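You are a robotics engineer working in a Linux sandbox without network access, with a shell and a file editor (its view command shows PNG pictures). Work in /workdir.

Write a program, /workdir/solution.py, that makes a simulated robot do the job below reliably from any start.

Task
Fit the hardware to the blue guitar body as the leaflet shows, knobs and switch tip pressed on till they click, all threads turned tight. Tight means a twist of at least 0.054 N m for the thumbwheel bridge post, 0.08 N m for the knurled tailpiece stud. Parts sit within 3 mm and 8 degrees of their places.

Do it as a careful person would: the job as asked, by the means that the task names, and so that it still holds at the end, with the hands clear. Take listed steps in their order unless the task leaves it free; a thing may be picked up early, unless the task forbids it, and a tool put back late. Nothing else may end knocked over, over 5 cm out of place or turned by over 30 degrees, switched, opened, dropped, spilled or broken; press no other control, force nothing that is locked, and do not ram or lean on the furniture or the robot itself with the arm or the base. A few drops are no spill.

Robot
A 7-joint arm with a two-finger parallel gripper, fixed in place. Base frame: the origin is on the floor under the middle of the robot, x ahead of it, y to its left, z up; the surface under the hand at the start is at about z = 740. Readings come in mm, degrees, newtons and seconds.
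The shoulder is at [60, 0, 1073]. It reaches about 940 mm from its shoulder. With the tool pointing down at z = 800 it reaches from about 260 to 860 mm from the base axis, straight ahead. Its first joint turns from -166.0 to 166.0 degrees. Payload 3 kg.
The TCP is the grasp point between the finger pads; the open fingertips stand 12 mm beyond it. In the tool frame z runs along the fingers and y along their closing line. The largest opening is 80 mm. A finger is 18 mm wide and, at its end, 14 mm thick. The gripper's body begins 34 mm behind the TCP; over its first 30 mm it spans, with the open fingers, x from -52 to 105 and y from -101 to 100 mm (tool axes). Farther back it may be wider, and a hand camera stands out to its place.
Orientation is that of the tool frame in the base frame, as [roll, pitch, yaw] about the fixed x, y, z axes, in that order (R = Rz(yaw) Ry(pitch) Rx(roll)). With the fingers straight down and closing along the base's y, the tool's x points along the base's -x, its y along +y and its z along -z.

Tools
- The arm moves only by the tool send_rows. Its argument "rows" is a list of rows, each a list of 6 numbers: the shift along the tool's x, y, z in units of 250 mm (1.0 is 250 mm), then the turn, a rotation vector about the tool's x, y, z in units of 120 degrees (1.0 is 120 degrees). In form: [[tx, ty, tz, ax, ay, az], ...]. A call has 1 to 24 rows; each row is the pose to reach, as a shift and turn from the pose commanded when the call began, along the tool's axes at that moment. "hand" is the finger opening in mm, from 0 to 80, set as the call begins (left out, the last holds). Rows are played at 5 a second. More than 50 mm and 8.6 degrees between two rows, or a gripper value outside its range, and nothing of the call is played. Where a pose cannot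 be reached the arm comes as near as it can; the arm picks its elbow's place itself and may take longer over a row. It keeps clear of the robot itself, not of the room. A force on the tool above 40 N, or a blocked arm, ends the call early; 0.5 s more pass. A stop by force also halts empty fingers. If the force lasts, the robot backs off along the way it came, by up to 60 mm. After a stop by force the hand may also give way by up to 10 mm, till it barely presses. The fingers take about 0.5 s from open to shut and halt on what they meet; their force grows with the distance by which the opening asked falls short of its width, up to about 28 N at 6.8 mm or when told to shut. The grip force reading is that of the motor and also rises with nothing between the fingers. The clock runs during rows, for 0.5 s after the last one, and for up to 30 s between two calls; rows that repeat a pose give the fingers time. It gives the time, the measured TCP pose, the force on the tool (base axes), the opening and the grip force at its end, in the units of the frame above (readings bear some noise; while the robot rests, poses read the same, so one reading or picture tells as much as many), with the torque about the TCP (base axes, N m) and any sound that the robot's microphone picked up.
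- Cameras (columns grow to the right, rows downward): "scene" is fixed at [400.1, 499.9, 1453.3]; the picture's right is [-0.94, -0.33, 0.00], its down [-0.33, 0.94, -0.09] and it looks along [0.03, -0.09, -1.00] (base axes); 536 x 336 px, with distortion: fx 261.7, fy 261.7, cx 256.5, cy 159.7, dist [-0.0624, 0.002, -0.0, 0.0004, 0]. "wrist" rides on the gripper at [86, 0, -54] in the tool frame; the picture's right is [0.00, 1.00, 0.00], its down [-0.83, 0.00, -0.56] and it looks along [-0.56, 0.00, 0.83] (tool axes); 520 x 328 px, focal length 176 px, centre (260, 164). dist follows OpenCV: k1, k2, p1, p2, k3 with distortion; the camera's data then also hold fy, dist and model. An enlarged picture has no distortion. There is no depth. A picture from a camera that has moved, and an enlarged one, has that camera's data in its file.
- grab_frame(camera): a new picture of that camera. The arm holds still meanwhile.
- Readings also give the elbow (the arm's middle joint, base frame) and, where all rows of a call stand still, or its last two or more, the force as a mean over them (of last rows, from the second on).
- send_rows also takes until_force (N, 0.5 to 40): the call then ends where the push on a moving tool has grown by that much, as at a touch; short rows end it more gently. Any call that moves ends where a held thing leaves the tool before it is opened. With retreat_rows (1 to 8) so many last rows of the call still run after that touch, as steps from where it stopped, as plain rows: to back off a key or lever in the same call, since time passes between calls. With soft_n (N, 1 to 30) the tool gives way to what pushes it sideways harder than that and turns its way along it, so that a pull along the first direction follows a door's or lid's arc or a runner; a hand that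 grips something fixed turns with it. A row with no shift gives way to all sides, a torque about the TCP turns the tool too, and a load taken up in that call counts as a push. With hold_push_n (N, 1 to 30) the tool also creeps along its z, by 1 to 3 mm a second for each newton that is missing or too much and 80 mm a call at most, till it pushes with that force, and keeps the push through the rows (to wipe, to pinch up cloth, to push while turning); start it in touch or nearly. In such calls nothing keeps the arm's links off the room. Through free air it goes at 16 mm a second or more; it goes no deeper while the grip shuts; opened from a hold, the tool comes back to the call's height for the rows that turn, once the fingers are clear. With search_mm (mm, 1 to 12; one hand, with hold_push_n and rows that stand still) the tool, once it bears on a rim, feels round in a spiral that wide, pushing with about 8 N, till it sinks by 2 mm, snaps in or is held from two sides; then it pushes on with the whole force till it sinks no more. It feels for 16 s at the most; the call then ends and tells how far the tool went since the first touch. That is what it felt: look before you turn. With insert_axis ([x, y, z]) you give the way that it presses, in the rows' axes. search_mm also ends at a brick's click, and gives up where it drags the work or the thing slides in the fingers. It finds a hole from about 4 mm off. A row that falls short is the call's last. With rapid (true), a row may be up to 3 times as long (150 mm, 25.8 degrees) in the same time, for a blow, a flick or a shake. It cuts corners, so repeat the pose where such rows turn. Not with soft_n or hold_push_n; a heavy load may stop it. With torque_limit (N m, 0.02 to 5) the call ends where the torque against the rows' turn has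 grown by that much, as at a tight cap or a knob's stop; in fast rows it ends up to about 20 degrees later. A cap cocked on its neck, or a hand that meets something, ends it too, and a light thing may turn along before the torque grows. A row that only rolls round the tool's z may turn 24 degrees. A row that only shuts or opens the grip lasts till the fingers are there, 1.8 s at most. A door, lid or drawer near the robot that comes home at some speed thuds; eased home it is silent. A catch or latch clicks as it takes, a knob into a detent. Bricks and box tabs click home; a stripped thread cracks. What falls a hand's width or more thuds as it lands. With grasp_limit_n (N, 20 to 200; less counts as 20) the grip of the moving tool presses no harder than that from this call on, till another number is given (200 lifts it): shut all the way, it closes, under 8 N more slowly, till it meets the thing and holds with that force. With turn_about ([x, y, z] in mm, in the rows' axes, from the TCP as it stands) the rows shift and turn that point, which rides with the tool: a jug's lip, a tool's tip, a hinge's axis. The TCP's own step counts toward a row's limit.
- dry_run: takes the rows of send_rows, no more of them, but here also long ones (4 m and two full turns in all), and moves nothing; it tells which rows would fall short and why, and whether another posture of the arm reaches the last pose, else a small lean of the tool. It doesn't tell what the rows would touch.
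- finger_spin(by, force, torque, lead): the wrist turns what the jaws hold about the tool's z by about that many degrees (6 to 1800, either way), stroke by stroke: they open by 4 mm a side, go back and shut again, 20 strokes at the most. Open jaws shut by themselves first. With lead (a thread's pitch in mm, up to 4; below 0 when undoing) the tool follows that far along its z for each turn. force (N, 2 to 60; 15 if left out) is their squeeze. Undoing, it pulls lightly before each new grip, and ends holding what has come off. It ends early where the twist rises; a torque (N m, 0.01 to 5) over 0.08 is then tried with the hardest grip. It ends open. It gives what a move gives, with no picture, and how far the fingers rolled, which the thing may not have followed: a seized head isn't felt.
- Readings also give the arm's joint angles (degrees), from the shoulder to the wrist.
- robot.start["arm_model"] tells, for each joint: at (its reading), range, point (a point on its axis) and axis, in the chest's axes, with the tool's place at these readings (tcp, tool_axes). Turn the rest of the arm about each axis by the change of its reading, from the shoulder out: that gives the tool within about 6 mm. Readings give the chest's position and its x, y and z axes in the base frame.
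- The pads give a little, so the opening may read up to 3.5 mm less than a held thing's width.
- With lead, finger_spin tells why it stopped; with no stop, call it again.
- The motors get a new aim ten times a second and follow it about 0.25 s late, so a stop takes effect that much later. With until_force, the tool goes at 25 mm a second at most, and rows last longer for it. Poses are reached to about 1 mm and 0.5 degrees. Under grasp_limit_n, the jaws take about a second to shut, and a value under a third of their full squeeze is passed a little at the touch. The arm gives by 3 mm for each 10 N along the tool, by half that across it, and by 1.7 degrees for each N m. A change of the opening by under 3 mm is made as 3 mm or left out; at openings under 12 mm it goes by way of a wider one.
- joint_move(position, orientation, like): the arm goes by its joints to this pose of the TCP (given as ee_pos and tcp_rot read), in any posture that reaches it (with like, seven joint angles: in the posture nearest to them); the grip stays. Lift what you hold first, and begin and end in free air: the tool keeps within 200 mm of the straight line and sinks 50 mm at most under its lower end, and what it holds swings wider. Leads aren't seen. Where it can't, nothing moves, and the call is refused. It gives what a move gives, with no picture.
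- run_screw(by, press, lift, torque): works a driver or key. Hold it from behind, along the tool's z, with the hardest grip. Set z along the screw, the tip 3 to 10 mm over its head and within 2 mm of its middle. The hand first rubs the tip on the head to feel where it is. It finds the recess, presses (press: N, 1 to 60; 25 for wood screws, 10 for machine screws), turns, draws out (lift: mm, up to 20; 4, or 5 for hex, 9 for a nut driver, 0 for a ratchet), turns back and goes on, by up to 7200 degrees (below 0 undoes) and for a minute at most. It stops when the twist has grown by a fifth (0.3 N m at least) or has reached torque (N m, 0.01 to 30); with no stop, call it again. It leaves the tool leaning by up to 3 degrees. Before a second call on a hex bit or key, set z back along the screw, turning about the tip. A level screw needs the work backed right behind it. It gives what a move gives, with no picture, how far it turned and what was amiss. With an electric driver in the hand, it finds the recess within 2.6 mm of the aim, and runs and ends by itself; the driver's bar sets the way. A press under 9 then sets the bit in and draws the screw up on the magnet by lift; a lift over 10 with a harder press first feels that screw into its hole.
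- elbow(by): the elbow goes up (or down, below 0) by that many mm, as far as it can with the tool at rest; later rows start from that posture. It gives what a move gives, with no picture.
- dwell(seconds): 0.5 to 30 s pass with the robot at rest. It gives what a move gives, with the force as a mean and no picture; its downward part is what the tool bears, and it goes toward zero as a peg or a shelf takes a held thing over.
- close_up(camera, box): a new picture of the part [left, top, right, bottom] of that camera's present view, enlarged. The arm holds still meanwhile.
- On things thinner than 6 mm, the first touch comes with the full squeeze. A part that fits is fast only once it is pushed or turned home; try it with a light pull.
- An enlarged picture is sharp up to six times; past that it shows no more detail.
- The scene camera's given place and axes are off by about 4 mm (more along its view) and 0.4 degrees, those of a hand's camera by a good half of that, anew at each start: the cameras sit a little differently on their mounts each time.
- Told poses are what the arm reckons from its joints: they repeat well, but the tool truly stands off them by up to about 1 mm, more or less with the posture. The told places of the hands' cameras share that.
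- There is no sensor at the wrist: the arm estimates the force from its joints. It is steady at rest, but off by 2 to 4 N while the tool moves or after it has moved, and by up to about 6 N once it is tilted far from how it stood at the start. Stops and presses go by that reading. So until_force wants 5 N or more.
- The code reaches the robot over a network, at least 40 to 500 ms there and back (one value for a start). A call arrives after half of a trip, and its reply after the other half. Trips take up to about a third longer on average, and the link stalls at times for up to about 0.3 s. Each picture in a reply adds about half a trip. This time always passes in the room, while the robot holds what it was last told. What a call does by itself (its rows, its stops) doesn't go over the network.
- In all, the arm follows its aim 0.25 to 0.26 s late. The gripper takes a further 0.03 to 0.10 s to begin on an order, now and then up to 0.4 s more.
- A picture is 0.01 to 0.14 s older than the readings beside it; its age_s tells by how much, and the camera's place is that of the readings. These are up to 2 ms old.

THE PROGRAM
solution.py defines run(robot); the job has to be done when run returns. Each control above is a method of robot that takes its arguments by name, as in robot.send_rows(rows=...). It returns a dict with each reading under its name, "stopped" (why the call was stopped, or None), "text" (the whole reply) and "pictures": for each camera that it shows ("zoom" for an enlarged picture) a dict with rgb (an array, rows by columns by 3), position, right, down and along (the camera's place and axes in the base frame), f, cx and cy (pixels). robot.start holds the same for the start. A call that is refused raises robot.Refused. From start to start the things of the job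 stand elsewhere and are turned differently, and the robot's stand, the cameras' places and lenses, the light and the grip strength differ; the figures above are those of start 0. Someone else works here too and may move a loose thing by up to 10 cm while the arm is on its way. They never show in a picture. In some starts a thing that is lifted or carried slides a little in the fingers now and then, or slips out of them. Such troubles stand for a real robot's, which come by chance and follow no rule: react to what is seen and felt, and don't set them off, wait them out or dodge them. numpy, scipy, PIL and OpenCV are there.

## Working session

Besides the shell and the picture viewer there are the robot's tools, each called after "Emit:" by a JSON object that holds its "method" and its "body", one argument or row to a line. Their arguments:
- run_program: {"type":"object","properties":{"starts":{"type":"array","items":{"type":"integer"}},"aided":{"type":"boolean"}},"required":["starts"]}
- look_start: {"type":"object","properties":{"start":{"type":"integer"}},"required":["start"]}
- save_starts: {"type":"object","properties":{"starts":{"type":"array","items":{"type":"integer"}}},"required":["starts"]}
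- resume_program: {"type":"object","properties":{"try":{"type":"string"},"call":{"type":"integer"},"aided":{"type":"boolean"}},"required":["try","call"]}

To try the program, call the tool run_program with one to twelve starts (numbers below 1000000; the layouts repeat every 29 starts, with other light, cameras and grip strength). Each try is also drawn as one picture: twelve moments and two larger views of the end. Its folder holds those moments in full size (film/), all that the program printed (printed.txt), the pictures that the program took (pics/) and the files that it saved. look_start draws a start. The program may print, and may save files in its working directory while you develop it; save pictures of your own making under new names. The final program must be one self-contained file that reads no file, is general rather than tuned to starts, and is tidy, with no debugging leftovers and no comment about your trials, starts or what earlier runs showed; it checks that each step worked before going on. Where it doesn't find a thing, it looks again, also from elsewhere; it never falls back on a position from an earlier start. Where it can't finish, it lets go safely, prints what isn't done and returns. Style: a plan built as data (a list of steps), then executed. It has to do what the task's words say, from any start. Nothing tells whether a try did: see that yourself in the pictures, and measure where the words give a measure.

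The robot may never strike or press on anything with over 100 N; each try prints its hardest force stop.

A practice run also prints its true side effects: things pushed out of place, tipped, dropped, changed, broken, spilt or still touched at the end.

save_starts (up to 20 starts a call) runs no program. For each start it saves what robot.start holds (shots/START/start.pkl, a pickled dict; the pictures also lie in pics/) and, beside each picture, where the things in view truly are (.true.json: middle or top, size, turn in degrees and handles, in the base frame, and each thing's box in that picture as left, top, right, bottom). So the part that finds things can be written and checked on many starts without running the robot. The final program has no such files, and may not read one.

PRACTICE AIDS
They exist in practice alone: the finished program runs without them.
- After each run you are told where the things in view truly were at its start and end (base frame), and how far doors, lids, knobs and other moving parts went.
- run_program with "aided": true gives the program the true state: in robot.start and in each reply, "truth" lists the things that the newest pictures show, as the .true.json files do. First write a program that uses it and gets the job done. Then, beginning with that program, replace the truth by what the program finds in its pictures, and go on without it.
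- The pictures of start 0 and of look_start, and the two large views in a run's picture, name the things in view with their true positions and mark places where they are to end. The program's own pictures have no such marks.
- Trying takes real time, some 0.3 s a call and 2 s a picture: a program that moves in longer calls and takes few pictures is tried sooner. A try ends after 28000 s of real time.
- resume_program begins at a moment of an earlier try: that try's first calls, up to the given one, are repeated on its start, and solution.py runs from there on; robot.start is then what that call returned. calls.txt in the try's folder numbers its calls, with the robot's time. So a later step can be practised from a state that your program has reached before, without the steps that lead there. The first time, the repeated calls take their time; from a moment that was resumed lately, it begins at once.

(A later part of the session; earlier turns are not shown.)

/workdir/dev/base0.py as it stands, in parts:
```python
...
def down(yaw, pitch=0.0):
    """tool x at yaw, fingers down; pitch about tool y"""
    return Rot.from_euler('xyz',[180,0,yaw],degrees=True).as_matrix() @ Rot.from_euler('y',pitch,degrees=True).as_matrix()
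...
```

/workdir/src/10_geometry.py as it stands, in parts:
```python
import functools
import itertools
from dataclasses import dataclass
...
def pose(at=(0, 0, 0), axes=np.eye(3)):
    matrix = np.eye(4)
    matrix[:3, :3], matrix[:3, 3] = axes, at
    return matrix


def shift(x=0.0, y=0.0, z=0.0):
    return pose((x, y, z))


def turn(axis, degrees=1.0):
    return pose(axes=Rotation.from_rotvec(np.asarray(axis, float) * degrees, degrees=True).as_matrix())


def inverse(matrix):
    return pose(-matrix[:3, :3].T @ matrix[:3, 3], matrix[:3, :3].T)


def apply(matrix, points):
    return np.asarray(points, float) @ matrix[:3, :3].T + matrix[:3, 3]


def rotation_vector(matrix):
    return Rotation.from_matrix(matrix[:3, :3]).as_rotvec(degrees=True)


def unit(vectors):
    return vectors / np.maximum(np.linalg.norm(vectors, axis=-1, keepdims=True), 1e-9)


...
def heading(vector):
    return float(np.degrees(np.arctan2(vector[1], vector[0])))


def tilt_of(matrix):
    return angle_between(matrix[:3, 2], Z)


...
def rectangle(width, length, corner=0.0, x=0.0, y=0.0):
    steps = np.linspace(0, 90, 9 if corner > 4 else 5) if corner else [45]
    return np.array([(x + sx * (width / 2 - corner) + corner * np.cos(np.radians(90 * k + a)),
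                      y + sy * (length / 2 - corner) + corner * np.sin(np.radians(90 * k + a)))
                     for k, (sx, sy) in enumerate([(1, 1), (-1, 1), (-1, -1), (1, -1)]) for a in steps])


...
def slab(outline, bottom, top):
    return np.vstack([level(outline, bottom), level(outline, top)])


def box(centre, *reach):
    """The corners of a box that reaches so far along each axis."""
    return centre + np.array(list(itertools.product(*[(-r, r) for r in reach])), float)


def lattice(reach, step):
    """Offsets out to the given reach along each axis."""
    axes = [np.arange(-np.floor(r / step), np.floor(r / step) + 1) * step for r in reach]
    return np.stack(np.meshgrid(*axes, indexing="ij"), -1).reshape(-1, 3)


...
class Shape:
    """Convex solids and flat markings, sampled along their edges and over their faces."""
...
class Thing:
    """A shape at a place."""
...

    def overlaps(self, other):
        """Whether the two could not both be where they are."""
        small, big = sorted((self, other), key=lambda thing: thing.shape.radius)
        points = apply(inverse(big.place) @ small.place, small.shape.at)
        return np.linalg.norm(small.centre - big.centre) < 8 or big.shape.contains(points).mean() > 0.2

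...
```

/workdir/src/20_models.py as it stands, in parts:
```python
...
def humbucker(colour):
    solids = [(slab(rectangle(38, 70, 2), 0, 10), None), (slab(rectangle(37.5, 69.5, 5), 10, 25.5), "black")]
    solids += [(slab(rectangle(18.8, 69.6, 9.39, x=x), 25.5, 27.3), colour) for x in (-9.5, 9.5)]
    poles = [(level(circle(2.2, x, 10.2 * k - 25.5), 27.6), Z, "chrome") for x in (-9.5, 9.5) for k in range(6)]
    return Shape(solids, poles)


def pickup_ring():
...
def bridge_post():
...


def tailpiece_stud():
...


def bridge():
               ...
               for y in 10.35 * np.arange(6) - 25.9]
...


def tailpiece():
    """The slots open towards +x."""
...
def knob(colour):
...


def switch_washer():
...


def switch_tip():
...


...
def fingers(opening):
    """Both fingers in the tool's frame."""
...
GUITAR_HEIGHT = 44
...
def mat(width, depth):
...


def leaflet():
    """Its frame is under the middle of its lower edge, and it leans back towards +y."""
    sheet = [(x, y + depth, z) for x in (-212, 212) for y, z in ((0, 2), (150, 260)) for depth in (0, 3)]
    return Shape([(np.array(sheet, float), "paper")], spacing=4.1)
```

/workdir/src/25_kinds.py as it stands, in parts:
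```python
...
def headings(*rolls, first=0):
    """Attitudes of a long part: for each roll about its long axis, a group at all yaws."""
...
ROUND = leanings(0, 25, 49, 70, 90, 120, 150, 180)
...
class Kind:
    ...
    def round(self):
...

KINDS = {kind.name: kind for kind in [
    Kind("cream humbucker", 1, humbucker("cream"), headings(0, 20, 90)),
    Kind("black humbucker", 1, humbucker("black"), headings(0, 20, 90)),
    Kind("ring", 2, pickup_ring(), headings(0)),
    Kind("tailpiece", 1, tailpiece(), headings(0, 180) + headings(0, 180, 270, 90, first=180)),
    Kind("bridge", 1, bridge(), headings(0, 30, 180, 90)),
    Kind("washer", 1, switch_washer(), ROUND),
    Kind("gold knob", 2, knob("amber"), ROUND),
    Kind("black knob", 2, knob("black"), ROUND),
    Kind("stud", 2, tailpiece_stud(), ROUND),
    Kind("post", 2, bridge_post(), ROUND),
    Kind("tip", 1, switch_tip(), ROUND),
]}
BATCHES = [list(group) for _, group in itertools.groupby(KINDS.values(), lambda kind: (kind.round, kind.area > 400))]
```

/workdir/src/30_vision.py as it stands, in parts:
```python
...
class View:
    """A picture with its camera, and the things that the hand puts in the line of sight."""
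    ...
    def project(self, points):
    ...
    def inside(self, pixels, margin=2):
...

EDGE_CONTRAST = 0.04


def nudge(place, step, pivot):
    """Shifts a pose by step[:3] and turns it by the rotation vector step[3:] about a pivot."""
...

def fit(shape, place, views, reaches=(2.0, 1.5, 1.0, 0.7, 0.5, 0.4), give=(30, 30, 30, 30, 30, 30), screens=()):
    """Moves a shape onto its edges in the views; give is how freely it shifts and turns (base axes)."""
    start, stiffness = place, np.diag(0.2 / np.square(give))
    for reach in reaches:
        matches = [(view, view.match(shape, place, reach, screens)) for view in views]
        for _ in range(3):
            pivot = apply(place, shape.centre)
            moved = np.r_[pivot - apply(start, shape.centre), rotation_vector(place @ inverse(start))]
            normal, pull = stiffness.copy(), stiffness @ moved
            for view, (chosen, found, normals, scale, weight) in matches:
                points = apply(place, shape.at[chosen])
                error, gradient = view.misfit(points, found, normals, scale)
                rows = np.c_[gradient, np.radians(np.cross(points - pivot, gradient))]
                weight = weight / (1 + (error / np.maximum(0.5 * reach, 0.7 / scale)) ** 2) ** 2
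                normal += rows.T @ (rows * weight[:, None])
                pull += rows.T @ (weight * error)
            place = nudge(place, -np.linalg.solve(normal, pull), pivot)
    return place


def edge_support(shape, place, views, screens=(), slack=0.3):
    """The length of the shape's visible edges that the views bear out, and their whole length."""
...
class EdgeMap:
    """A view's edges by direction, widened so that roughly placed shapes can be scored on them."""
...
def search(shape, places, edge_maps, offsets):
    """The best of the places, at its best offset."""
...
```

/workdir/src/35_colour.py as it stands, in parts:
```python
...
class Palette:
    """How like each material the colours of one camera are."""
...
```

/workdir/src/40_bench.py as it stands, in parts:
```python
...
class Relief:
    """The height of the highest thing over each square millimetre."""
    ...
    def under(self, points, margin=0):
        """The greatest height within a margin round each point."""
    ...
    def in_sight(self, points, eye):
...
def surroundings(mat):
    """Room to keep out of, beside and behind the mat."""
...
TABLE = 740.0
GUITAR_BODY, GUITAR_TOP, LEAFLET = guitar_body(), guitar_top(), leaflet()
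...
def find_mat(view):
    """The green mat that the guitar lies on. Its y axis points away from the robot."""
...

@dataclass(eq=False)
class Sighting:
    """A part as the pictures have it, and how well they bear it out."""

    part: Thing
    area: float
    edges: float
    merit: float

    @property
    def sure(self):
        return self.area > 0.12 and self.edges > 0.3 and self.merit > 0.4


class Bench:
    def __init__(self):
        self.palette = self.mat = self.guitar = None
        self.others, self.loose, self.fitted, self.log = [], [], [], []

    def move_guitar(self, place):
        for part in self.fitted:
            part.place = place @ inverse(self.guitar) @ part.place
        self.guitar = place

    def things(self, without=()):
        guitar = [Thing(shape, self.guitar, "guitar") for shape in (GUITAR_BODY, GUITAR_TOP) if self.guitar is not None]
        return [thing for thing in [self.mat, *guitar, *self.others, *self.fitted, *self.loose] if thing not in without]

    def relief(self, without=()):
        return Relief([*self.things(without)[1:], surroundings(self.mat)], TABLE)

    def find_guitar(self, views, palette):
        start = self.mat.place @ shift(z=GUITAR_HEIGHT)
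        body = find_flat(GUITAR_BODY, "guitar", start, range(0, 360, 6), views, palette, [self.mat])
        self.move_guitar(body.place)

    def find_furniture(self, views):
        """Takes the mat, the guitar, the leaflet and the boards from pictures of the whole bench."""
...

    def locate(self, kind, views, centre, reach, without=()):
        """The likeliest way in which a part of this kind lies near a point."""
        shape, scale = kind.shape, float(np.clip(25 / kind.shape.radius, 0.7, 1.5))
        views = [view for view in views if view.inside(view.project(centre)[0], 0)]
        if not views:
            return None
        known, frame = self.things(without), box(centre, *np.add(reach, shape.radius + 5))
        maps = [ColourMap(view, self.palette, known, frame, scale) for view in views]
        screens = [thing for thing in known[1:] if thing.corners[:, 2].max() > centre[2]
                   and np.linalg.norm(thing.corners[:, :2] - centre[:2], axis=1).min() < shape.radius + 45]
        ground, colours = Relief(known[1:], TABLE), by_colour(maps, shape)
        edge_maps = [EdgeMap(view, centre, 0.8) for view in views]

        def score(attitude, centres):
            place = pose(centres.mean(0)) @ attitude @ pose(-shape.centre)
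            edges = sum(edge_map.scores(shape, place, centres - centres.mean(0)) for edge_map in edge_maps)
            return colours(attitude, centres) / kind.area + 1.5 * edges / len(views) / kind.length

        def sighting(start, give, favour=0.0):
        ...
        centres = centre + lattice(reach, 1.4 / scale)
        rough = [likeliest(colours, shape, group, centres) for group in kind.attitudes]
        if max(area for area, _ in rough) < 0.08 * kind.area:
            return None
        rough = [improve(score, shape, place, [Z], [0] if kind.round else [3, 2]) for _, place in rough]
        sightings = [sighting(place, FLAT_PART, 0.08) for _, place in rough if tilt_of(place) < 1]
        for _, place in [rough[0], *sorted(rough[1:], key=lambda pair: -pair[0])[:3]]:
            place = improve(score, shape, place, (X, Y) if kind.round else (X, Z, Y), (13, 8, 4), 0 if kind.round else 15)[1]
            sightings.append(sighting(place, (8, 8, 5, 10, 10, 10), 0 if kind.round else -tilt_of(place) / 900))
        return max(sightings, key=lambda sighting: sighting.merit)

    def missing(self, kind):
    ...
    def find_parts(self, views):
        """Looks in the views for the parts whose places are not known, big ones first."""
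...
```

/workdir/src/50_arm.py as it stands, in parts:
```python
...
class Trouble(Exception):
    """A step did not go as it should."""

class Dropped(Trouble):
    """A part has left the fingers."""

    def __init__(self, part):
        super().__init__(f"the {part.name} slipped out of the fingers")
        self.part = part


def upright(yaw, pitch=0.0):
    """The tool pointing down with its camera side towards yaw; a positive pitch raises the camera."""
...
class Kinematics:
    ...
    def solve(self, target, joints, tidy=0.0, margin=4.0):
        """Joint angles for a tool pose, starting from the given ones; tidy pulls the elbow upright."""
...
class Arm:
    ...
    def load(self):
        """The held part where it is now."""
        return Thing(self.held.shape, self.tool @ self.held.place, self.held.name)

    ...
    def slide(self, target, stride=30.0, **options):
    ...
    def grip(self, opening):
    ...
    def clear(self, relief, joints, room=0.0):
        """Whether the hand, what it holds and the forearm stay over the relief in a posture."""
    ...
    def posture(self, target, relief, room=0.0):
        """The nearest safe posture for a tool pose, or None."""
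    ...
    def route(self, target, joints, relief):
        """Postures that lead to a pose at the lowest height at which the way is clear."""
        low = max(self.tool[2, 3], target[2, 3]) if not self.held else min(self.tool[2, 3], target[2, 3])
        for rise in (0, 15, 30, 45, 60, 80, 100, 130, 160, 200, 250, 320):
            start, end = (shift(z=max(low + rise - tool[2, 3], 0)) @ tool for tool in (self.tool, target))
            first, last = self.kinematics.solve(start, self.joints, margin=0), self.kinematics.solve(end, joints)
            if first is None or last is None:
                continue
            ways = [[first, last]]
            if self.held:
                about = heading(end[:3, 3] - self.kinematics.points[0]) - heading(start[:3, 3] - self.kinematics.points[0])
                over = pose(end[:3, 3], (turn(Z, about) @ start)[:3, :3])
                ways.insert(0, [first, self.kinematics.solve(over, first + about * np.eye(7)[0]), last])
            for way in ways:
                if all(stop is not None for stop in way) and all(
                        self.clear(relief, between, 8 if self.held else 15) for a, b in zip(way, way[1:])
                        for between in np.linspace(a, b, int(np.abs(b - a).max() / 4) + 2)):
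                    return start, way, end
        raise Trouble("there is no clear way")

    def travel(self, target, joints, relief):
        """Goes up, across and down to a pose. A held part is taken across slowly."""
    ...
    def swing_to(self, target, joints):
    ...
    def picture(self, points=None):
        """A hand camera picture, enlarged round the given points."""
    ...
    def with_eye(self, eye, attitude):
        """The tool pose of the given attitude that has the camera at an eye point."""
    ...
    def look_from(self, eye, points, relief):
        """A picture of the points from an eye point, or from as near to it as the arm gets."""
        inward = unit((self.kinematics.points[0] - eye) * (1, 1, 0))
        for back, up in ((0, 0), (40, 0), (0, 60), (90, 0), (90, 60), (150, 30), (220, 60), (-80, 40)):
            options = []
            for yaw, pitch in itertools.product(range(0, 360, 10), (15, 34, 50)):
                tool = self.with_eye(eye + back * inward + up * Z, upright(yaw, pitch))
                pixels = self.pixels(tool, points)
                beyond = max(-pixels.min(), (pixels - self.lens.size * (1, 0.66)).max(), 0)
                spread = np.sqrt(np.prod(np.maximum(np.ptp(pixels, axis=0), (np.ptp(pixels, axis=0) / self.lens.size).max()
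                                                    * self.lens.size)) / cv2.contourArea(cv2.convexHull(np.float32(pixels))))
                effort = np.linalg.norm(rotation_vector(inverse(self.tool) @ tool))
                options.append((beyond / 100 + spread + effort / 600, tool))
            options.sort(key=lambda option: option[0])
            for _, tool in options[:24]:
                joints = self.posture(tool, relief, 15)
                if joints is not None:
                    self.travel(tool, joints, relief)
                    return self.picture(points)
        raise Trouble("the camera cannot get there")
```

View /tmp/o.png

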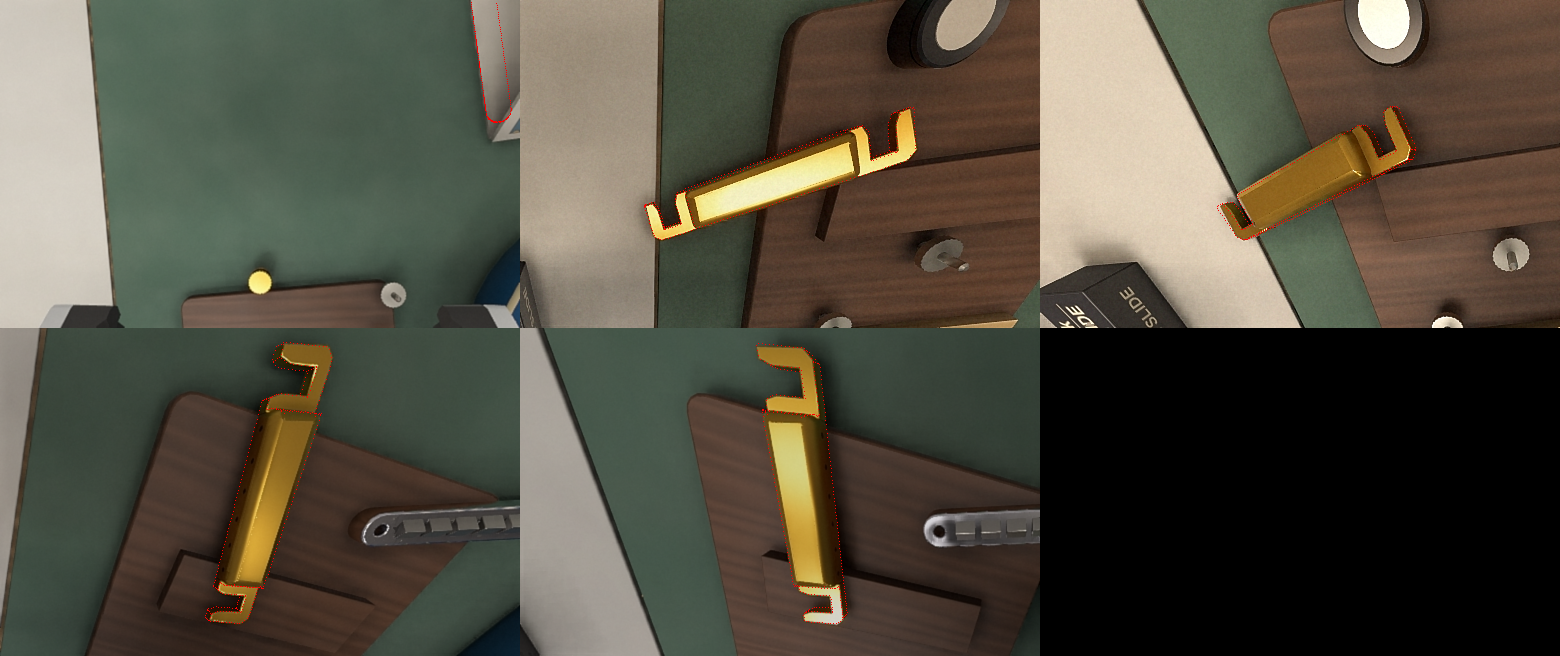

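```bash
cd /workdir; ls runs; cat dev/exp3.py | head -40; for d in runs/011*; do echo $d; grep -v '^\.\.\.' $d/printed.txt | cut -c1-150 | grep -iE 'shut|down|snap|push|slid' | head -40; done
```

```text
002_start0
003_start0
004_start0
005_start0
006_start1
006_start2
007_start13
007_start2
008_start2
009_start2
010_start0
011_start14
011_start4
012_start14
012_start4
012_start7
012_start9
013_start0
013_start6
014_start1
014_start10
014_start13
014_start15
014_start16
014_start18
014_start19
014_start2
014_start3
014_start5
014_start8
014_start9
def run(robot):
    e=Ex(robot); a=e.a; e.body(); e.done=[]
    def yaw(nm,xy):
        c=apply(e.B,[*xy,0]); v=a.picture(box(c,22,8)); t=min([t for t in a.reading.get('truth',[])+e.r.things[::-1] if SHORT.get(t['name'],t['name'])==nm],key=lambda t:np.linalg.norm(np.subtract(t['centre'][:2],c[:2]))); print('   truth',t['centre'],t['yaw'],t['tilt'],t['foot_top_z'])
    try:
        e.go(e.B@shift(-40,0,120)@upright(270)); calibrate(a); a.open(80)
        V=[e.see(apply(e.B,box([-20,0,0],90)))]; a.slide(a.tool@shift(-80,0,0)); V.append(e.see(apply(e.B,box([-20,0,0],90))))
        e.B=fit(shp('top'),e.B,V,reaches=(4,3,2,1,.5,.4),give=(9,9,9,.01,.01,3)); print('B',e.B[:3,3].round(2))
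        for nm,xy,gz,lead,tq in (('stud',STUD_BUSHINGS[0],24,1.25,.11),('stud',STUD_BUSHINGS[1],24,1.25,.2),('post',POST_BUSHINGS[0],25.5,.4,.07),('post',POST_BUSHINGS[1],25.5,.4,.1)):
            e.pick(nm,None,gz,26,True); at=np.array([*xy,0.]); T=e.hover(at,range(0,360,30),h=20,see=25)
            a.slide(shift(z=3)@T); a.slide(shift(z=-10)@T,1,until_force=6); e.say('down')
            r=a.call('send_rows',rows=[[0.]*6]*6,hold_push_n=6); e.say('push'); e.r.tag='spin'
            for k in range(3):
                t0=a.reading['t']; r=a.call('finger_spin',by=1800,force=20,torque=tq,lead=lead); e.say('spin'); yaw(nm,xy)
                if k==1 and r['t']-t0<100: 
                    r=a.call('finger_spin',by=90,force=60,torque=tq,lead=lead); e.say('again'); yaw(nm,xy); break
            e.leave(30,at)
        e.pick('bridge',None,16,30); at=np.array([-48.5,0,4.]); T=e.hover(at,(0,180),h=30)
        a.slide(shift(z=15)@T); a.slide(shift(z=-3)@T,1.5,until_force=6); e.say('down'); e.leave(20,at)
        e.pick('tail',None,14.5,34); at=np.array([-116,0,.6]); T=e.hover(at,(0,),h=30)
        a.slide(shift(z=4)@T); a.slide(T,1.5,until_force=6); e.say('down'); a.slide(e.B@shift(24)@inverse(e.B)@T,2,until_force=6); e.say('slid'); e.leave(25,at+[20,0,0])
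        for nm,xy in(('kG',VOLUME_SHAFTS[0]),('kB',TONE_SHAFTS[0])):
            e.pick(nm,None,14.5,38,True); at=np.array([*xy,2.]); T=e.hover(at,range(0,360,30),h=30,see=25)
            a.slide(shift(z=13)@T); a.slide(shift(z=-2)@T,1.5,until_force=6); e.say('down')
            for f in(10,16,24): a.call('send_rows',rows=[[0.]*6]*8,hold_push_n=f); e.say('push')
            e.leave(33,at)
        e.pick('wash',None,10.5,48,True); at=np.array([*SWITCH,2.]); T=e.hover(at,range(0,360,30),h=35,see=25)
        a.slide(shift(z=18)@T); a.slide(shift(z=-2)@T,1.5,until_force=6); e.say('down'); e.leave(41,at)
        w=np.array(e.used[-1]); yw=[t for t in e.r.things if t['name']=='BODY'][0]['yaw']; F=pose([*w[:2],749])@turn(Z,yw)@shift(30,108)
        a.open(80); e.go(F@shift(0,-90,260)@upright(yw+90,34)); v=a.picture(); h=cv2.cvtColor(v.rgb,cv2.COLOR_RGB2HSV).astype(float)
        m=cv2.blur((h[...,0]<14)*h[...,1]*(h[...,2]>90),(3,3)); m[250:]=0; y,x=np.unravel_index(m.argmax(),m.shape); c=v.on_level([x,y],757.5); print('tip',c.round())
        e.pick('tip',list(c),15,24,True); at=np.array([*SWITCH,6.]); T=e.hover(at,range(0,360,30),h=30,see=25)
        a.slide(shift(z=15)@T); a.slide(shift(z=-2)@T,1.5,until_force=6); e.say('down')
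        for f in(10,16,24): a.call('send_rows',rows=[[0.]*6]*8,hold_push_n=f); e.say('push')
        e.leave(20,at)
    finally: e.r.dump(corr=a.correction,B=e.B); print('\n'*60)
runs/011_start14
#24 shut t24 p[-257.2  -55.    -9.9] F[1.5 0.2 3.5] w13.9 g27.6 
#33 down t34 p[-96.6  40.8  24. ] F[-0.2  0.7  0.9] w13.9 g28.3 stopped in row 5: the force on the tool changed by
#34 push t36 p[-96.6  40.8  24. ] F[-2.   0.2  5.4] w13.9 g27.7 
#58 shut t209 p[-257.6 -145.3  -19.3] F[0.8 0.4 1.3] w13.7 g28.6 
#67 down t219 p[-96.8 -42.   23.1] F[-2.2  0.8  1.9] w13.7 g28.0 stopped in row 5: the force on the tool changed by
#68 push t221 p[-96.8 -42.   23. ] F[-1.6  0.2  3.5] w13.7 g28.5 
#92 shut t400 p[-316.4  126.5   -9.5] F[-0.9  0.5  0.9] w3.1 g27.8 
#101 down t411 p[-48.2  36.9  22.2] F[-1.5  0.7  1.1] w3.1 g28.5 stopped in row 8: the force on the tool changed by
#102 push t413 p[-48.2  36.9  22.2] F[-3.   0.5  5.5] w3.1 g27.6 
#126 shut t589 p[-316.   127.7   -9.6] F[-0.2 -0.3  0.2] w0.0 g20.8 
#135 down t601 p[-48.7 -36.   14.7] F[-1.1  1.3  0.4] w0.0 g20.5 
#136 push t603 p[-48.9 -35.7  12.7] F[-1.6  1.1  6.2] w0.0 g21.2 
   [137 finger_spin] mean force: [0.07, 0.75, 1.38] | fingers rolled: 0.0 | strokes: 0 | stopped: the jaws are shut, and hold nothing
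#137 spin t605 p[-49.5 -36.5  12.9] F[0.  0.6 0.5] w0.0 g20.1 the jaws are shut, and hold nothing
   [139 finger_spin] mean force: [0.04, 0.75, 0.5] | fingers rolled: 0.0 | strokes: 0 | stopped: the jaws are shut, and hold nothing
#139 spin t608 p[-49.5 -36.5  12.9] F[0.  0.7 0.5] w0.0 g20.5 the jaws are shut, and hold nothing
   [141 finger_spin] mean force: [0.03, 0.72, 0.48] | fingers rolled: 0.0 | strokes: 0 | stopped: the jaws are shut, and hold nothing
#141 again t610 p[-49.5 -36.5  12.9] F[0.1 0.7 0.5] w0.0 g20.2 the jaws are shut, and hold nothing
#160 shut t631 p[-342.4  -24.5  -11.6] F[-0.7 -0.2  0.5] w13.1 g27.9 
#169 down t643 p[-48.5  -0.5  19.7] F[0.6 0.4 1.7] w13.1 g27.6 stopped in row 13: the force on the tool changed b
#187 shut t665 p[-380.5  111.4  -19.4] F[-0.9 -0.7  1.4] w17.5 g27.8 
#196 down t678 p[-115.8   -0.2   16.4] F[ 1.7 -0.9  3.4] w17.5 g28.3 
#197 slid t680 p[-110.1   -0.7   15.4] F[0.2 0.7 0.3] w17.5 g28.5 stopped in row 6: the force on the tool changed by
#215 shut t703 p[-416.6 -140.7  -23.4] F[-0.7 -0.1  1.8] w23.6 g28.1 
#224 down t713 p[-45.8 -80.1  32. ] F[0.9 0.7 1. ] w23.6 g28.2 stopped in row 5: the force on the tool changed by
#225 push t715 p[-45.6 -79.8  31.5] F[-1.3 -0.3  9.4] w23.6 g28.1 
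   [226 send_rows] mean force: [-3.99, 0.38, 11.73] | heard: snap | stops so far: 1, the hardest at 40 N
#226 push t717 p[-46.  -80.7  22.7] F[-5.3  0.5 15.3] w23.6 g27.8 
#227 push t720 p[-46.  -80.6  22.3] F[-9.2  0.8 23.3] w23.6 g28.0 
#245 shut t739 p[-331.6 -106.8  -20.6] F[-0.5  0.   1.2] w24.1 g28.4 
#254 down t750 p[-118.7  -81.3   18. ] F[0.5 0.  1.2] w24.1 g27.8 stopped in row 10: the force on the tool changed b
#255 push t752 p[-118.6  -81.2   17.7] F[-2.6 -1.2 10.7] w24.1 g28.1 
#256 push t754 p[-118.6  -81.2   17.5] F[-4.  -1.7 16. ] w24.1 g28.7 
   [257 send_rows] mean force: [-6.05, -2.46, 22.52] | heard: snap | stops so far: 1, the hardest at 40 N
#257 push t756 p[-118.6  -81.5   16.4] F[-6.3 -2.5 23.8] w24.1 g28.2 
#275 shut t777 p[ 284.3 -126.1  -16. ] F[0.1 0.  0.7] w32.0 g27.7 
#284 down t788 p[139.   92.   12.4] F[-1.5  1.1  5.7] w32.0 g27.8 
#305 shut t814 p[290.7 144.4 -29.2] F[ 0.  -0.1  1.2] w9.2 g27.7 
#314 down t825 p[138.2  92.   29.9] F[ 0.5 -0.4  4.1] w9.2 g28.5 stopped in row 8: the force on the tool changed by
#315 push t827 p[138.2  91.8  27.8] F[ 0.9 -1.4  9. ] w9.2 g28.5 
runs/011_start4
#24 shut t25 p[-397.6   66.1  -10.5] F[-0.7 -0.6 -1.3] w13.6 g30.3 
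#33 down t34 p[-97.2  40.2  24. ] F[-3.4  0.7 -0.1] w13.6 g29.6 stopped in row 5: the force on the tool changed by
#34 push t36 p[-97.2  40.2  24. ] F[-5.9  0.2  6. ] w13.6 g29.9 
#58 shut t208 p[-253.7 -169.9  -20. ] F[-1.8  0.2  0.6] w14.0 g29.6 
#67 down t217 p[-97.2 -42.   22.5] F[-0.5  0.   0.2] w14.0 g30.5 stopped in row 5: the force on the tool changed by
#68 push t219 p[-97.1 -41.9  22.5] F[-3.3 -3.5  5.7] w14.0 g30.2 
#92 shut t384 p[-357.   -75.8   -9. ] F[-1.  -0.2 -1. ] w3.1 g30.2 
#101 down t393 p[-48.4  36.9  24.5] F[-2.7  0.5 -0.7] w3.1 g30.3 stopped in row 9: the force on the tool changed by
#102 push t395 p[-48.4  36.6  22.1] F[-5.7 -2.5  4.6] w3.1 g30.1 
#126 shut t563 p[-333.  -148.3   -9.7] F[-2.  -1.5  2.4] w3.1 g29.9 
#135 down t573 p[-48.6 -37.   23.2] F[-2.2 -0.5 -0.7] w3.1 g30.0 stopped in row 7: the force on the tool changed by
#136 push t575 p[-48.6 -37.   23.2] F[-3.4 -2.8  5.9] w3.1 g30.4 
#160 shut t750 p[-284.1   13.1  -14.4] F[-0.6 -1.9 -0.6] w12.9 g30.1 
#169 down t762 p[-48.1  -0.4  19.4] F[-0.4 -0.8 -0.8] w12.9 g29.7 stopped in row 13: the force on the tool changed b
#187 shut t780 p[-357.1  110.8  -21. ] F[-0.6  0.3  1.5] w17.5 g29.4 
#196 down t792 p[-115.8    1.    16.1] F[-0.7 -0.2 -3.5] w17.5 g30.5 
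#197 slid t796 p[-97.6  -0.4  15.2] F[-2.6  0.2 -2.1] w17.5 g30.0 stopped in row 12: the force on the tool changed b
#215 shut t817 p[-269.2  112.4  -22. ] F[-2.2 -0.3  0.2] w23.8 g29.7 
#224 down t827 p[-46.6 -81.4  24.7] F[-1.2 -1.8 -1.5] w23.8 g29.6 stopped in row 5: the force on the tool changed by
#225 push t829 p[-46.7 -81.4  24.5] F[-3.5 -4.7  8.4] w23.8 g29.5 
   [226 send_rows] mean force: [-4.3, -4.62, 11.68] | heard: snap
#226 push t831 p[-46.6 -81.9  15.8] F[-4.6 -4.2 14.9] w23.8 g30.2 
#227 push t833 p[-46.6 -81.8  15.8] F[-6.7 -7.7 24.2] w23.8 g30.1 
#245 shut t851 p[-299.1  -95.5  -21.7] F[-0.6  1.2 -1.5] w23.8 g30.1 
#254 down t861 p[-118.5  -82.7   16.6] F[-1.4 -0.4 -1.1] w23.8 g30.0 stopped in row 10: the force on the tool changed b
#255 push t864 p[-118.9  -82.    16.4] F[-1.3 -2.2  9.7] w23.8 g29.6 
   [256 send_rows] mean force: [-2.96, -4.27, 14.94] | heard: snap
#256 push t866 p[-118.9  -82.2   15.6] F[-3.2 -4.4 14.9] w23.8 g30.4 
#257 push t868 p[-118.9  -82.2   15.6] F[-5.9 -7.9 23.1] w24.1 g30.1 
#275 shut t887 p[ 312.1 -107.3  -17. ] F[-0.3  0.3 -1.3] w32.5 g30.1 
#284 down t899 p[138.6  92.4  11.9] F[-1.9 -0.2  2.4] w32.5 g30.0 
#305 shut t925 p[ 397.2 -152.   -15. ] F[-0.4  0.9 -0.8] w3.8 g0.0 stopped in row 1: the force on the tool passed its
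#314 down t937 p[138.3  94.6  29.8] F[-0.5  0.4  0.4] w3.8 g0.7 stopped in row 9: the force on the tool changed by
#315 push t939 p[138.1  94.9  29.8] F[-4.9 -2.1 11.3] w4.5 g1.5 
#316 push t941 p[137.9  95.   29.6] F[-7.4 -3.7 16.9] w4.9 g3.1 
#317 push t944 p[137.9  95.   29.6] F[-7.8 -4.4 24. ] w5.2 g3.2 
```

```bash
cd /workdir; python - <<'EOF'
p='src/20_models.py'; s=open(p).read()
old=s[s.index('def leaflet'):]
new='''def leaflet():
    """Its frame is under the middle of its lower edge, and it leans back on its stand towards +y."""
    corners = [(x, y, z) for x in (-212, 212) for y, z in ((0, 2), (150, 260), (153, 260), (190, 0))]
    return Shape([(np.array(corners, float), "paper")], spacing=4.1)
'''
open(p,'w').write(s.replace(old,new))

p='src/25_kinds.py'; s=open(p).read()
old=s[s.index('@dataclass(eq=False)\nclass Kind'):s.index('    @property\n    def round')]
new='''@dataclass(eq=False)
class Hold:
    """A way to grip a part: this point of it lies between the pads, so far beyond the TCP."""

    at: tuple
    width: float
    depth: float
    spins: tuple = tuple(range(0, 360, 15))
    cost: float = 0.0


def crosswise(height, width, depth, *offsets):
    """Holds across a long part, at and beside its middle."""
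    return [Hold((0, y, height), width, depth + extra, (90, 270), abs(y) / 20 + extra / 2)
            for y in sorted({0, *offsets, *np.negative(offsets)}) for extra in (0, 1.3)]


HUMBUCKER_HOLDS = crosswise(24, 37.5, 7.5, 9, 18) + [Hold((0, 0, 24), 69.5, 7.5, (0, 180), 1), Hold((0, 0, 13), 69.5, 3, (0, 180), 2)]
RING_HOLDS = (crosswise(4, 49, 9.3, 12, 24, 34) + [Hold((x, 0, 4), 4.5, 9.3, (90, 270), 1) for x in (-22.25, 22.25)]
              + [Hold((0, y, 4), 9.3, 9.3, (0, 180), 1) for y in (-40.85, 40.85)])
KNOB_HOLDS = [Hold((0, 0, 7), 24.8, 7.5), Hold((0, 0, 9.5), 24.8, 7.5, cost=0.5)]
STUD_HOLDS = [Hold((0, 0, 20.4), 14.8, 3.6), Hold((0, 0, 20.4), 14.8, 7.5, cost=0.3), Hold((0, 0, 15), 14.8, 3.6, cost=0.6)]
POST_HOLDS = [Hold((0, 0, 18), 4, 7.5), Hold((0, 0, 20.5), 4, 7.5, cost=0.5), Hold((0, 0, 10), 16.7, 6.5, cost=0.6)]


@dataclass(eq=False)
class Kind:
    """A sort of part: how it looks, how it may lie, how it is held and at which tilts it can be put down."""

    name: str
    count: int
    shape: Shape
    attitudes: list
    holds: list
    rests: tuple = (0,)

'''
s=s.replace(old,new)
old=s[s.index('KINDS = {'):s.index('BATCHES')]
new='''KINDS = {kind.name: kind for kind in [
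    Kind("cream humbucker", 1, humbucker("cream"), headings(0, 20, 90), HUMBUCKER_HOLDS, (0, 90)),
    Kind("black humbucker", 1, humbucker("black"), headings(0, 20, 90), HUMBUCKER_HOLDS, (0, 90)),
    Kind("ring", 2, pickup_ring(), headings(0), RING_HOLDS),
    Kind("tailpiece", 1, tailpiece(), headings(0, 180) + headings(0, 180, 270, 90, first=180), crosswise(5, 17.7, 9.5, 10, 20)),
    Kind("bridge", 1, bridge(), headings(0, 30, 180, 90), crosswise(6.5, 14, 9.5, 10, 20)),
    Kind("washer", 1, switch_washer(), ROUND, [Hold((0, 0, 0.8), 33.8, 9.7)]),
    Kind("gold knob", 2, knob("amber"), ROUND, KNOB_HOLDS, (0, 90, 180)),
    Kind("black knob", 2, knob("black"), ROUND, KNOB_HOLDS, (0, 90, 180)),
    Kind("stud", 2, tailpiece_stud(), ROUND, STUD_HOLDS, (0, 90, 180)),
    Kind("post", 2, bridge_post(), ROUND, POST_HOLDS, (49, 120)),
    Kind("tip", 1, switch_tip(), ROUND, [Hold((0, 0, 9), 10, 6)], (0, 90)),
]}
'''
open(p,'w').write(s.replace(old,new))

p='src/10_geometry.py'; s=open(p).read()
s=s.replace('''    def overlaps(self, other):''','''    def moved(self, motion):
        return Thing(self.shape, motion @ self.place, self.name)

    def overlaps(self, other):''')
open(p,'w').write(s)
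p='src/40_bench.py'; s=open(p).read()
s=s.replace("0 if kind.round else -tilt_of(place) / 900","0 if kind.round else -tilt_of(place) / 500")
s=s.replace('''    def relief(self, without=()):
        return Relief([*self.things(without)[1:], surroundings(self.mat)], TABLE)
''','''    def relief(self, without=(), floor=TABLE):
        return Relief([*self.things(without)[1:], surroundings(self.mat)], floor)

    def airspace(self):
        """The relief to travel over, which allows for parts that are not where they were."""
        return self.relief(floor=TABLE + 37)
''')
open(p,'w').write(s)
EOF
cat > src/60_eyes.py <<'EOF'


# ---------------------------------------------------------------------------
# Looking: at the bench, for the parts, at one part, and at a seat on the guitar.
# ---------------------------------------------------------------------------

UNDER_THE_TOP = Shape([(slab(rectangle(600, 400), -GUITAR_HEIGHT, -0.3), None)], spacing=200)


class Eyes:
    def __init__(self, arm, bench):
        self.arm, self.bench = arm, bench

    def get_bearings(self):
        """Finds the guitar and what stands round it, and learns how the hand camera sits."""
        self.find_bench()
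        self.look_over()
        self.calibrate()
        self.measure_guitar()

    def find_bench(self):
        arm, start = self.arm, self.arm.tool
        above = Relief([], start[2, 3] - 80)
        for about in (None, 0, 35, -35, 70, -70):
            if about is None:
                pictures = [arm.robot.start["pictures"]["scene"]]
            else:
                tool = turn(Z, about) @ pose(start[:3, 3]) @ upright(heading(start[:3, 3]), 25)
                joints = arm.posture(tool, above)
                if joints is None:
                    continue
                arm.swing_to(tool, joints)
                pictures = [arm.robot.grab_frame(camera=camera)["pictures"][camera] for camera in ("scene", "wrist")]
            for view in map(View.of, pictures):
                with contextlib.suppress(Trouble):
                    self.bench.mat = find_mat(view)
                    self.bench.find_guitar([view], Palette(view))
                    return
        raise Trouble("the guitar is nowhere to be seen")

    def look_over(self):
        """Takes the big things from pictures of the whole bench."""
        arm, bench = self.arm, self.bench
        frame = pose((*bench.guitar[:2, 3], TABLE), bench.mat.place[:3, :3])
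        above = Relief([*bench.things()[1:], surroundings(bench.mat), Thing(LEAFLET, frame @ shift(y=200))], TABLE + 80)
        for eye in ((0, 0, 450), (0, -60, 540), (90, 30, 500)):
            with contextlib.suppress(Trouble):
                views = [arm.look_from(apply(frame, eye), apply(frame, box((20, 140, 0), 560, 260, 0)), above)]
                views += [arm.picture(apply(frame, box((x, 70, 0), 290, 200, 0))) for x in (-270, 270)]
                return bench.find_furniture(views)
        raise Trouble("the things on the bench could not be made out")

    def calibrate(self):
        """Corrects the hand camera's place by where the fingers show in its pictures."""
        arm, places = self.arm, []
        for opening in (0, 30):
            arm.grip(opening)
            view = arm.picture(apply(arm.tool, box((0, 0, -3), 10, opening / 2 + 20, 17)))
            view.camera, view.screens, shape = arm.mount, [], fingers(arm.width)
            start = places[0] if places else search(shape, [np.eye(4)], [EdgeMap(view, np.zeros(3), 0.5)], lattice((7, 7, 7), 0.4))
            places.append(fit(shape, start, [view], (0.7, 0.5, 0.4) if places else REACHES, (9, 9, 9, 0.01, 0.01, 0.01)))
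        arm.correction = inverse(arm.mount) @ inverse(np.mean(places, 0)) @ arm.mount
        arm.grip(80)

    def measure_guitar(self):
        bench, relief = self.bench, self.bench.airspace()
        views = [self.arm.look_from(apply(bench.guitar, (x, -20, 190)), apply(bench.guitar, box((x / 2 - 10, -20, 0), 130, 100, 0)),
                                    relief) for x in (-90, 60)]
        bench.move_guitar(fit(GUITAR_TOP, bench.guitar, views, (4, 3, 2, 1, 0.5, 0.4), (9, 9, 9, 0.01, 0.01, 3), bench.fitted))

    def scan(self, spots, height=300):
        """Looks down on each spot (in the mat's frame) for the parts that are missing."""
        bench, relief, views = self.bench, self.bench.airspace(), []
        for k, (x, y) in enumerate(spots):
            eye, area = (x + (25 if k % 2 else -25), y - 20, height), box((x, y, 15), 0.53 * height, height / 3, 0)
            with contextlib.suppress(Unreachable):
                views.append(self.arm.look_from(apply(bench.mat.place, eye), apply(bench.mat.place, area), relief))
        for board in bench.others[1:]:
            if sum(view.inside(view.project(board.centre)[0]) for view in views) > 1:
                board.place = fit(board.shape, board.place, views, (2, 1.5, 1), (1, 1, 0.01, 0.01, 0.01, 0.5), bench.loose)
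        bench.find_parts(views)

    def columns(self, xs, count=5):
        """Spots in lines from the mat's front edge to its back and on from there to the front."""
        front = self.bench.mat.shape.corners[:, 1].min() + 25
        return [(x, front + 100 * k) for n, x in enumerate(xs) for k in range(count)[::1 if n % 2 else -1]]

    def survey(self):
        """Finds the loose parts afresh, round the boards."""
        bench = self.bench
        bench.loose = []
        self.scan(self.columns([apply(inverse(bench.mat.place), board.centre)[0] for board in bench.others[1:]]))

    def seek(self, kind, near=None):
        """Looks for a lost part: where it was last, then all over the mat."""
        bench = self.bench
        count, half = bench.missing(kind), bench.mat.shape.corners[:, 0].max()
        if near is not None:
            x, y, _ = apply(inverse(bench.mat.place), near)
            self.scan([(x, y + offset) for offset in (-75, 0, 75)], 280)
        if bench.missing(kind) >= count:
            bench.loose = []
            self.scan(self.columns(np.linspace(-half + 130, half - 130, 4), 6))

    def two_views(self, part, yaw, relief, spread=70):
        """Close pictures of a part from its two sides, with the camera's side of the hand near a yaw."""
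        arm, centre = self.arm, part.centre
        around = self.bench.relief([part])
        marks = centre + (apply(part.place, part.shape.at[::len(part.shape.at) // 12]) - centre) * (1, 1, 0)
        marks[:, 2] = np.maximum(marks[:, 2], around.under(marks))
        options = []
        for change, pitch in itertools.product(range(-180, 180, 15), (0, 20, 40)):
            eyes = centre + apply(turn(Z, yaw + change), [(35 - 1.2 * pitch, side, 135) for side in (spread, -spread)])
            tools = [arm.with_eye(eye, upright(yaw + change, pitch)) for eye in eyes]
            hidden = 1 - np.mean([around.in_sight(marks, eye) for eye in eyes])
            lengthwise = 0 if KINDS[part.name].round else abs(tools[0][:3, 1] @ part.place[:3, 1])
            options.append((abs(change) / 90 + pitch / 10 + 5 * hidden + 2 * lengthwise, tools))
        for _, tools in sorted(options, key=lambda option: option[0]):
            joints = arm.posture(tools[0], relief, 12)
            other = None if joints is None else arm.kinematics.solve(tools[1], joints)
            if other is not None and arm.clear(relief, other, 12):
                points = np.vstack([box(corner, 12, 12, 8) for corner in part.corners[::3]])
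                arm.travel(tools[0], joints, relief)
                first = arm.picture(points)
                arm.slide(tools[1], 40)
                return [first, arm.picture(points)]
        raise Unreachable(f"the camera cannot get near the {part.name}")

    def inspect(self, part, yaw):
        """Measures how a loose part lies, and tells whether it is there at all."""
        kind, relief, views = KINDS[part.name], self.bench.airspace(), []
        reach = max(8, 0.25 * kind.shape.radius)
        for change in (0, 90):
            views += self.two_views(part, yaw + change, relief, 70 if change == 0 else 55)
            sighting = self.bench.locate(kind, views, part.centre, (reach, reach, 10), [part])
            note("inspect", part.name, sighting and (sighting.part.centre.round(1), round(tilt_of(sighting.part.place)), np.round([sighting.area, sighting.edges, sighting.merit], 2)))
            if sighting is None or sighting.merit < 0.2:
                return False
            if sighting.merit > 0.85:
                break
        part.place = sighting.part.place
        return sighting.sure

    def glance(self, part):
        """Takes a last look at a part that the fingers are over, and tells whether it is still there."""
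        view = self.arm.picture(np.vstack([box(corner, 5, 5, 3) for corner in part.corners[::3]]))
        screens = self.bench.screens(part.centre, part.shape.radius, [part])
        give = (2, 2, 0.1, 0.2, 0.2, 0.01 if KINDS[part.name].round else 1)
        place = fit(part.shape, part.place, [view], REACHES[1:], give, screens)
        borne, whole = edge_support(part.shape, place, [view], screens)
        note("glance", (place - part.place)[:3, 3].round(1), round(borne), round(whole))
        if borne > 0.3 * whole and whole > 0.3 * KINDS[part.name].length:
            part.place = place
        return borne > 0.2 * whole or whole < 0.3 * KINDS[part.name].length

    def check_grip(self):
        """Measures how the held part sits between the fingers."""
        arm, held = self.arm, self.arm.held
        view = arm.picture(np.vstack([box(corner, 5, 5, 5) for corner in arm.load.corners[::3]]))
        view.camera, view.screens = arm.mount @ arm.correction, [Thing(fingers(round(arm.width, 1)), np.eye(4))]
        give, edges = (1.0, 0.2, 0.4, 0.3, 3, 0.3), [EdgeMap(view, held.centre, 0.6)]
        turned = [nudge(held.place, np.array([0, 0, 0, 0, angle, 0]), 8 * Z) for angle in range(-24, 25, 3)]
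        fall = np.arange(-3, 10, 0.4)[:, None] * unit(arm.tool[2, :3] * (-1, 0, -1))
        options = []
        for start, favour in ((held.place, 1.15), (search(held.shape, turned, edges, fall), 1.0)):
            place = fit(held.shape, start, [view], REACHES[1:], give)
            borne, whole = edge_support(held.shape, place, [view])
            options.append((favour * borne - 0.2 * whole, borne / max(whole, 1), place))
        _, share, place = max(options, key=lambda option: option[0])
        note("grip", (apply(place, held.shape.centre) - held.centre).round(1), rotation_vector(place @ inverse(held.place)).round(1), [round(o[1], 2) for o in options])
        if share > 0.25:
            held.place = place
        return share > 0.25

    def register(self, views, spot, screens=()):
        """Sets the guitar's place by how it and the parts on it show round a spot of its top."""
        bench = self.bench
        near = [part.moved(inverse(bench.guitar)) for part in bench.fitted]
        near = [part for part in near if np.linalg.norm(part.corners[:, :2] - spot[:2], axis=1).min() < 60]
        solids = [(apply(part.place, solid.points), None) for part in near for solid in part.shape.solids]
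        solids += [(solid.points, None) for solid in GUITAR_TOP.solids if np.linalg.norm(solid.centre[:2] - spot[:2]) < 130]
        markings = [(apply(part.place, outline), normal, None) for part in near for outline, normal, _ in part.shape.markings]
        marks = Shape(solids, [*markings, *GUITAR_TOP.markings])
        screens, start = [*screens, Thing(UNDER_THE_TOP, bench.guitar)], bench.guitar
        for _ in range(2):
            place = fit(marks, start, views, give=(3, 3, 0.7, 0.01, 0.01, 0.2), screens=screens)
            borne, whole = edge_support(marks, place, views, screens)
            note("register", (apply(inverse(bench.guitar) @ place, spot) - spot).round(2), round(borne), round(whole))
            if borne > 0.3 * whole:
                return bench.move_guitar(place)
            start = search(marks, [start], [EdgeMap(view, apply(start, spot), 1.0) for view in views], lattice((12, 12, 0), 0.7))
        raise Trouble("the guitar is not where it was")

    def confirm(self, part, yaw):
        """Measures a part that should be on its seat, and tells whether it shows there."""
        bench = self.bench
        seat = inverse(bench.guitar) @ part.place
        views = self.two_views(part, yaw, bench.airspace(), 60)
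        self.register(views, seat[:3, 3], [part])
        screens = [*bench.screens(part.centre, part.shape.radius), Thing(UNDER_THE_TOP, bench.guitar)]
        part.place = bench.guitar @ seat
        start = search(part.shape, [part.place], [EdgeMap(view, part.centre, 0.6) for view in views], lattice((2, 2, 6), 0.5))
        options = []
        for place in (part.place, start):
            place = fit(part.shape, place, views, REACHES[1:], (3, 3, 3, 2, 2, 0.01 if KINDS[part.name].round else 3), screens)
            options.append((*edge_support(part.shape, place, views, screens), place))
        borne, whole, part.place = max(options, key=lambda option: option[0] - 0.3 * option[1])
        note("confirm", part.name, ((inverse(bench.guitar) @ part.place)[:3, 3] - seat[:3, 3]).round(1), rotation_vector(inverse(bench.guitar @ seat) @ part.place).round(1), round(borne), round(whole))
        return borne > 0.3 * whole
EOF
python - <<'EOF'
p='/workdir/src/30_vision.py'; s=open(p).read()
s=s.replace("EDGE_CONTRAST = 0.04\n","EDGE_CONTRAST = 0.04\nREACHES = (2.0, 1.5, 1.0, 0.7, 0.5, 0.4)\n").replace("reaches=(2.0, 1.5, 1.0, 0.7, 0.5, 0.4)","reaches=REACHES")
open(p,'w').write(s)
p='/workdir/src/40_bench.py'; s=open(p).read()
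old=s[s.index('        screens = [thing for thing in known[1:]'):s.index('        ground, colours')]
s=s.replace(old,"        screens = self.screens(centre, shape.radius, without)\n")
s=s.replace('''    def locate(self''','''    def screens(self, centre, radius, without=()):
        """The things that may hide some of a part of this size."""
        return [thing for thing in self.things(without)[1:] if thing.corners[:, 2].max() > centre[2]
                and np.linalg.norm(thing.corners[:, :2] - centre[:2], axis=1).min() < radius + 45]

    def locate(self''')
open(p,'w').write(s)
p='/workdir/src/10_geometry.py'; s=open(p).read()
s=s.replace("import functools\n","import contextlib\nimport functools\nimport heapq\n")
open(p,'w').write(s)
p='/workdir/src/50_arm.py'; s=open(p).read()
s=s.replace('''class Dropped(''','''class Unreachable(Trouble):
    """The arm cannot get to a pose safely."""


class Dropped(''')
s=s.replace('raise Trouble("there is no clear way")','raise Unreachable("there is no clear way")').replace('raise Trouble("the camera cannot get there")','raise Unreachable("the camera cannot get there")')
s=s.replace("        return Thing(self.held.shape, self.tool @ self.held.place, self.held.name)","        return self.held.moved(self.tool)")
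open(p,'w').write(s)
EOF
```

```text
(no output)
```

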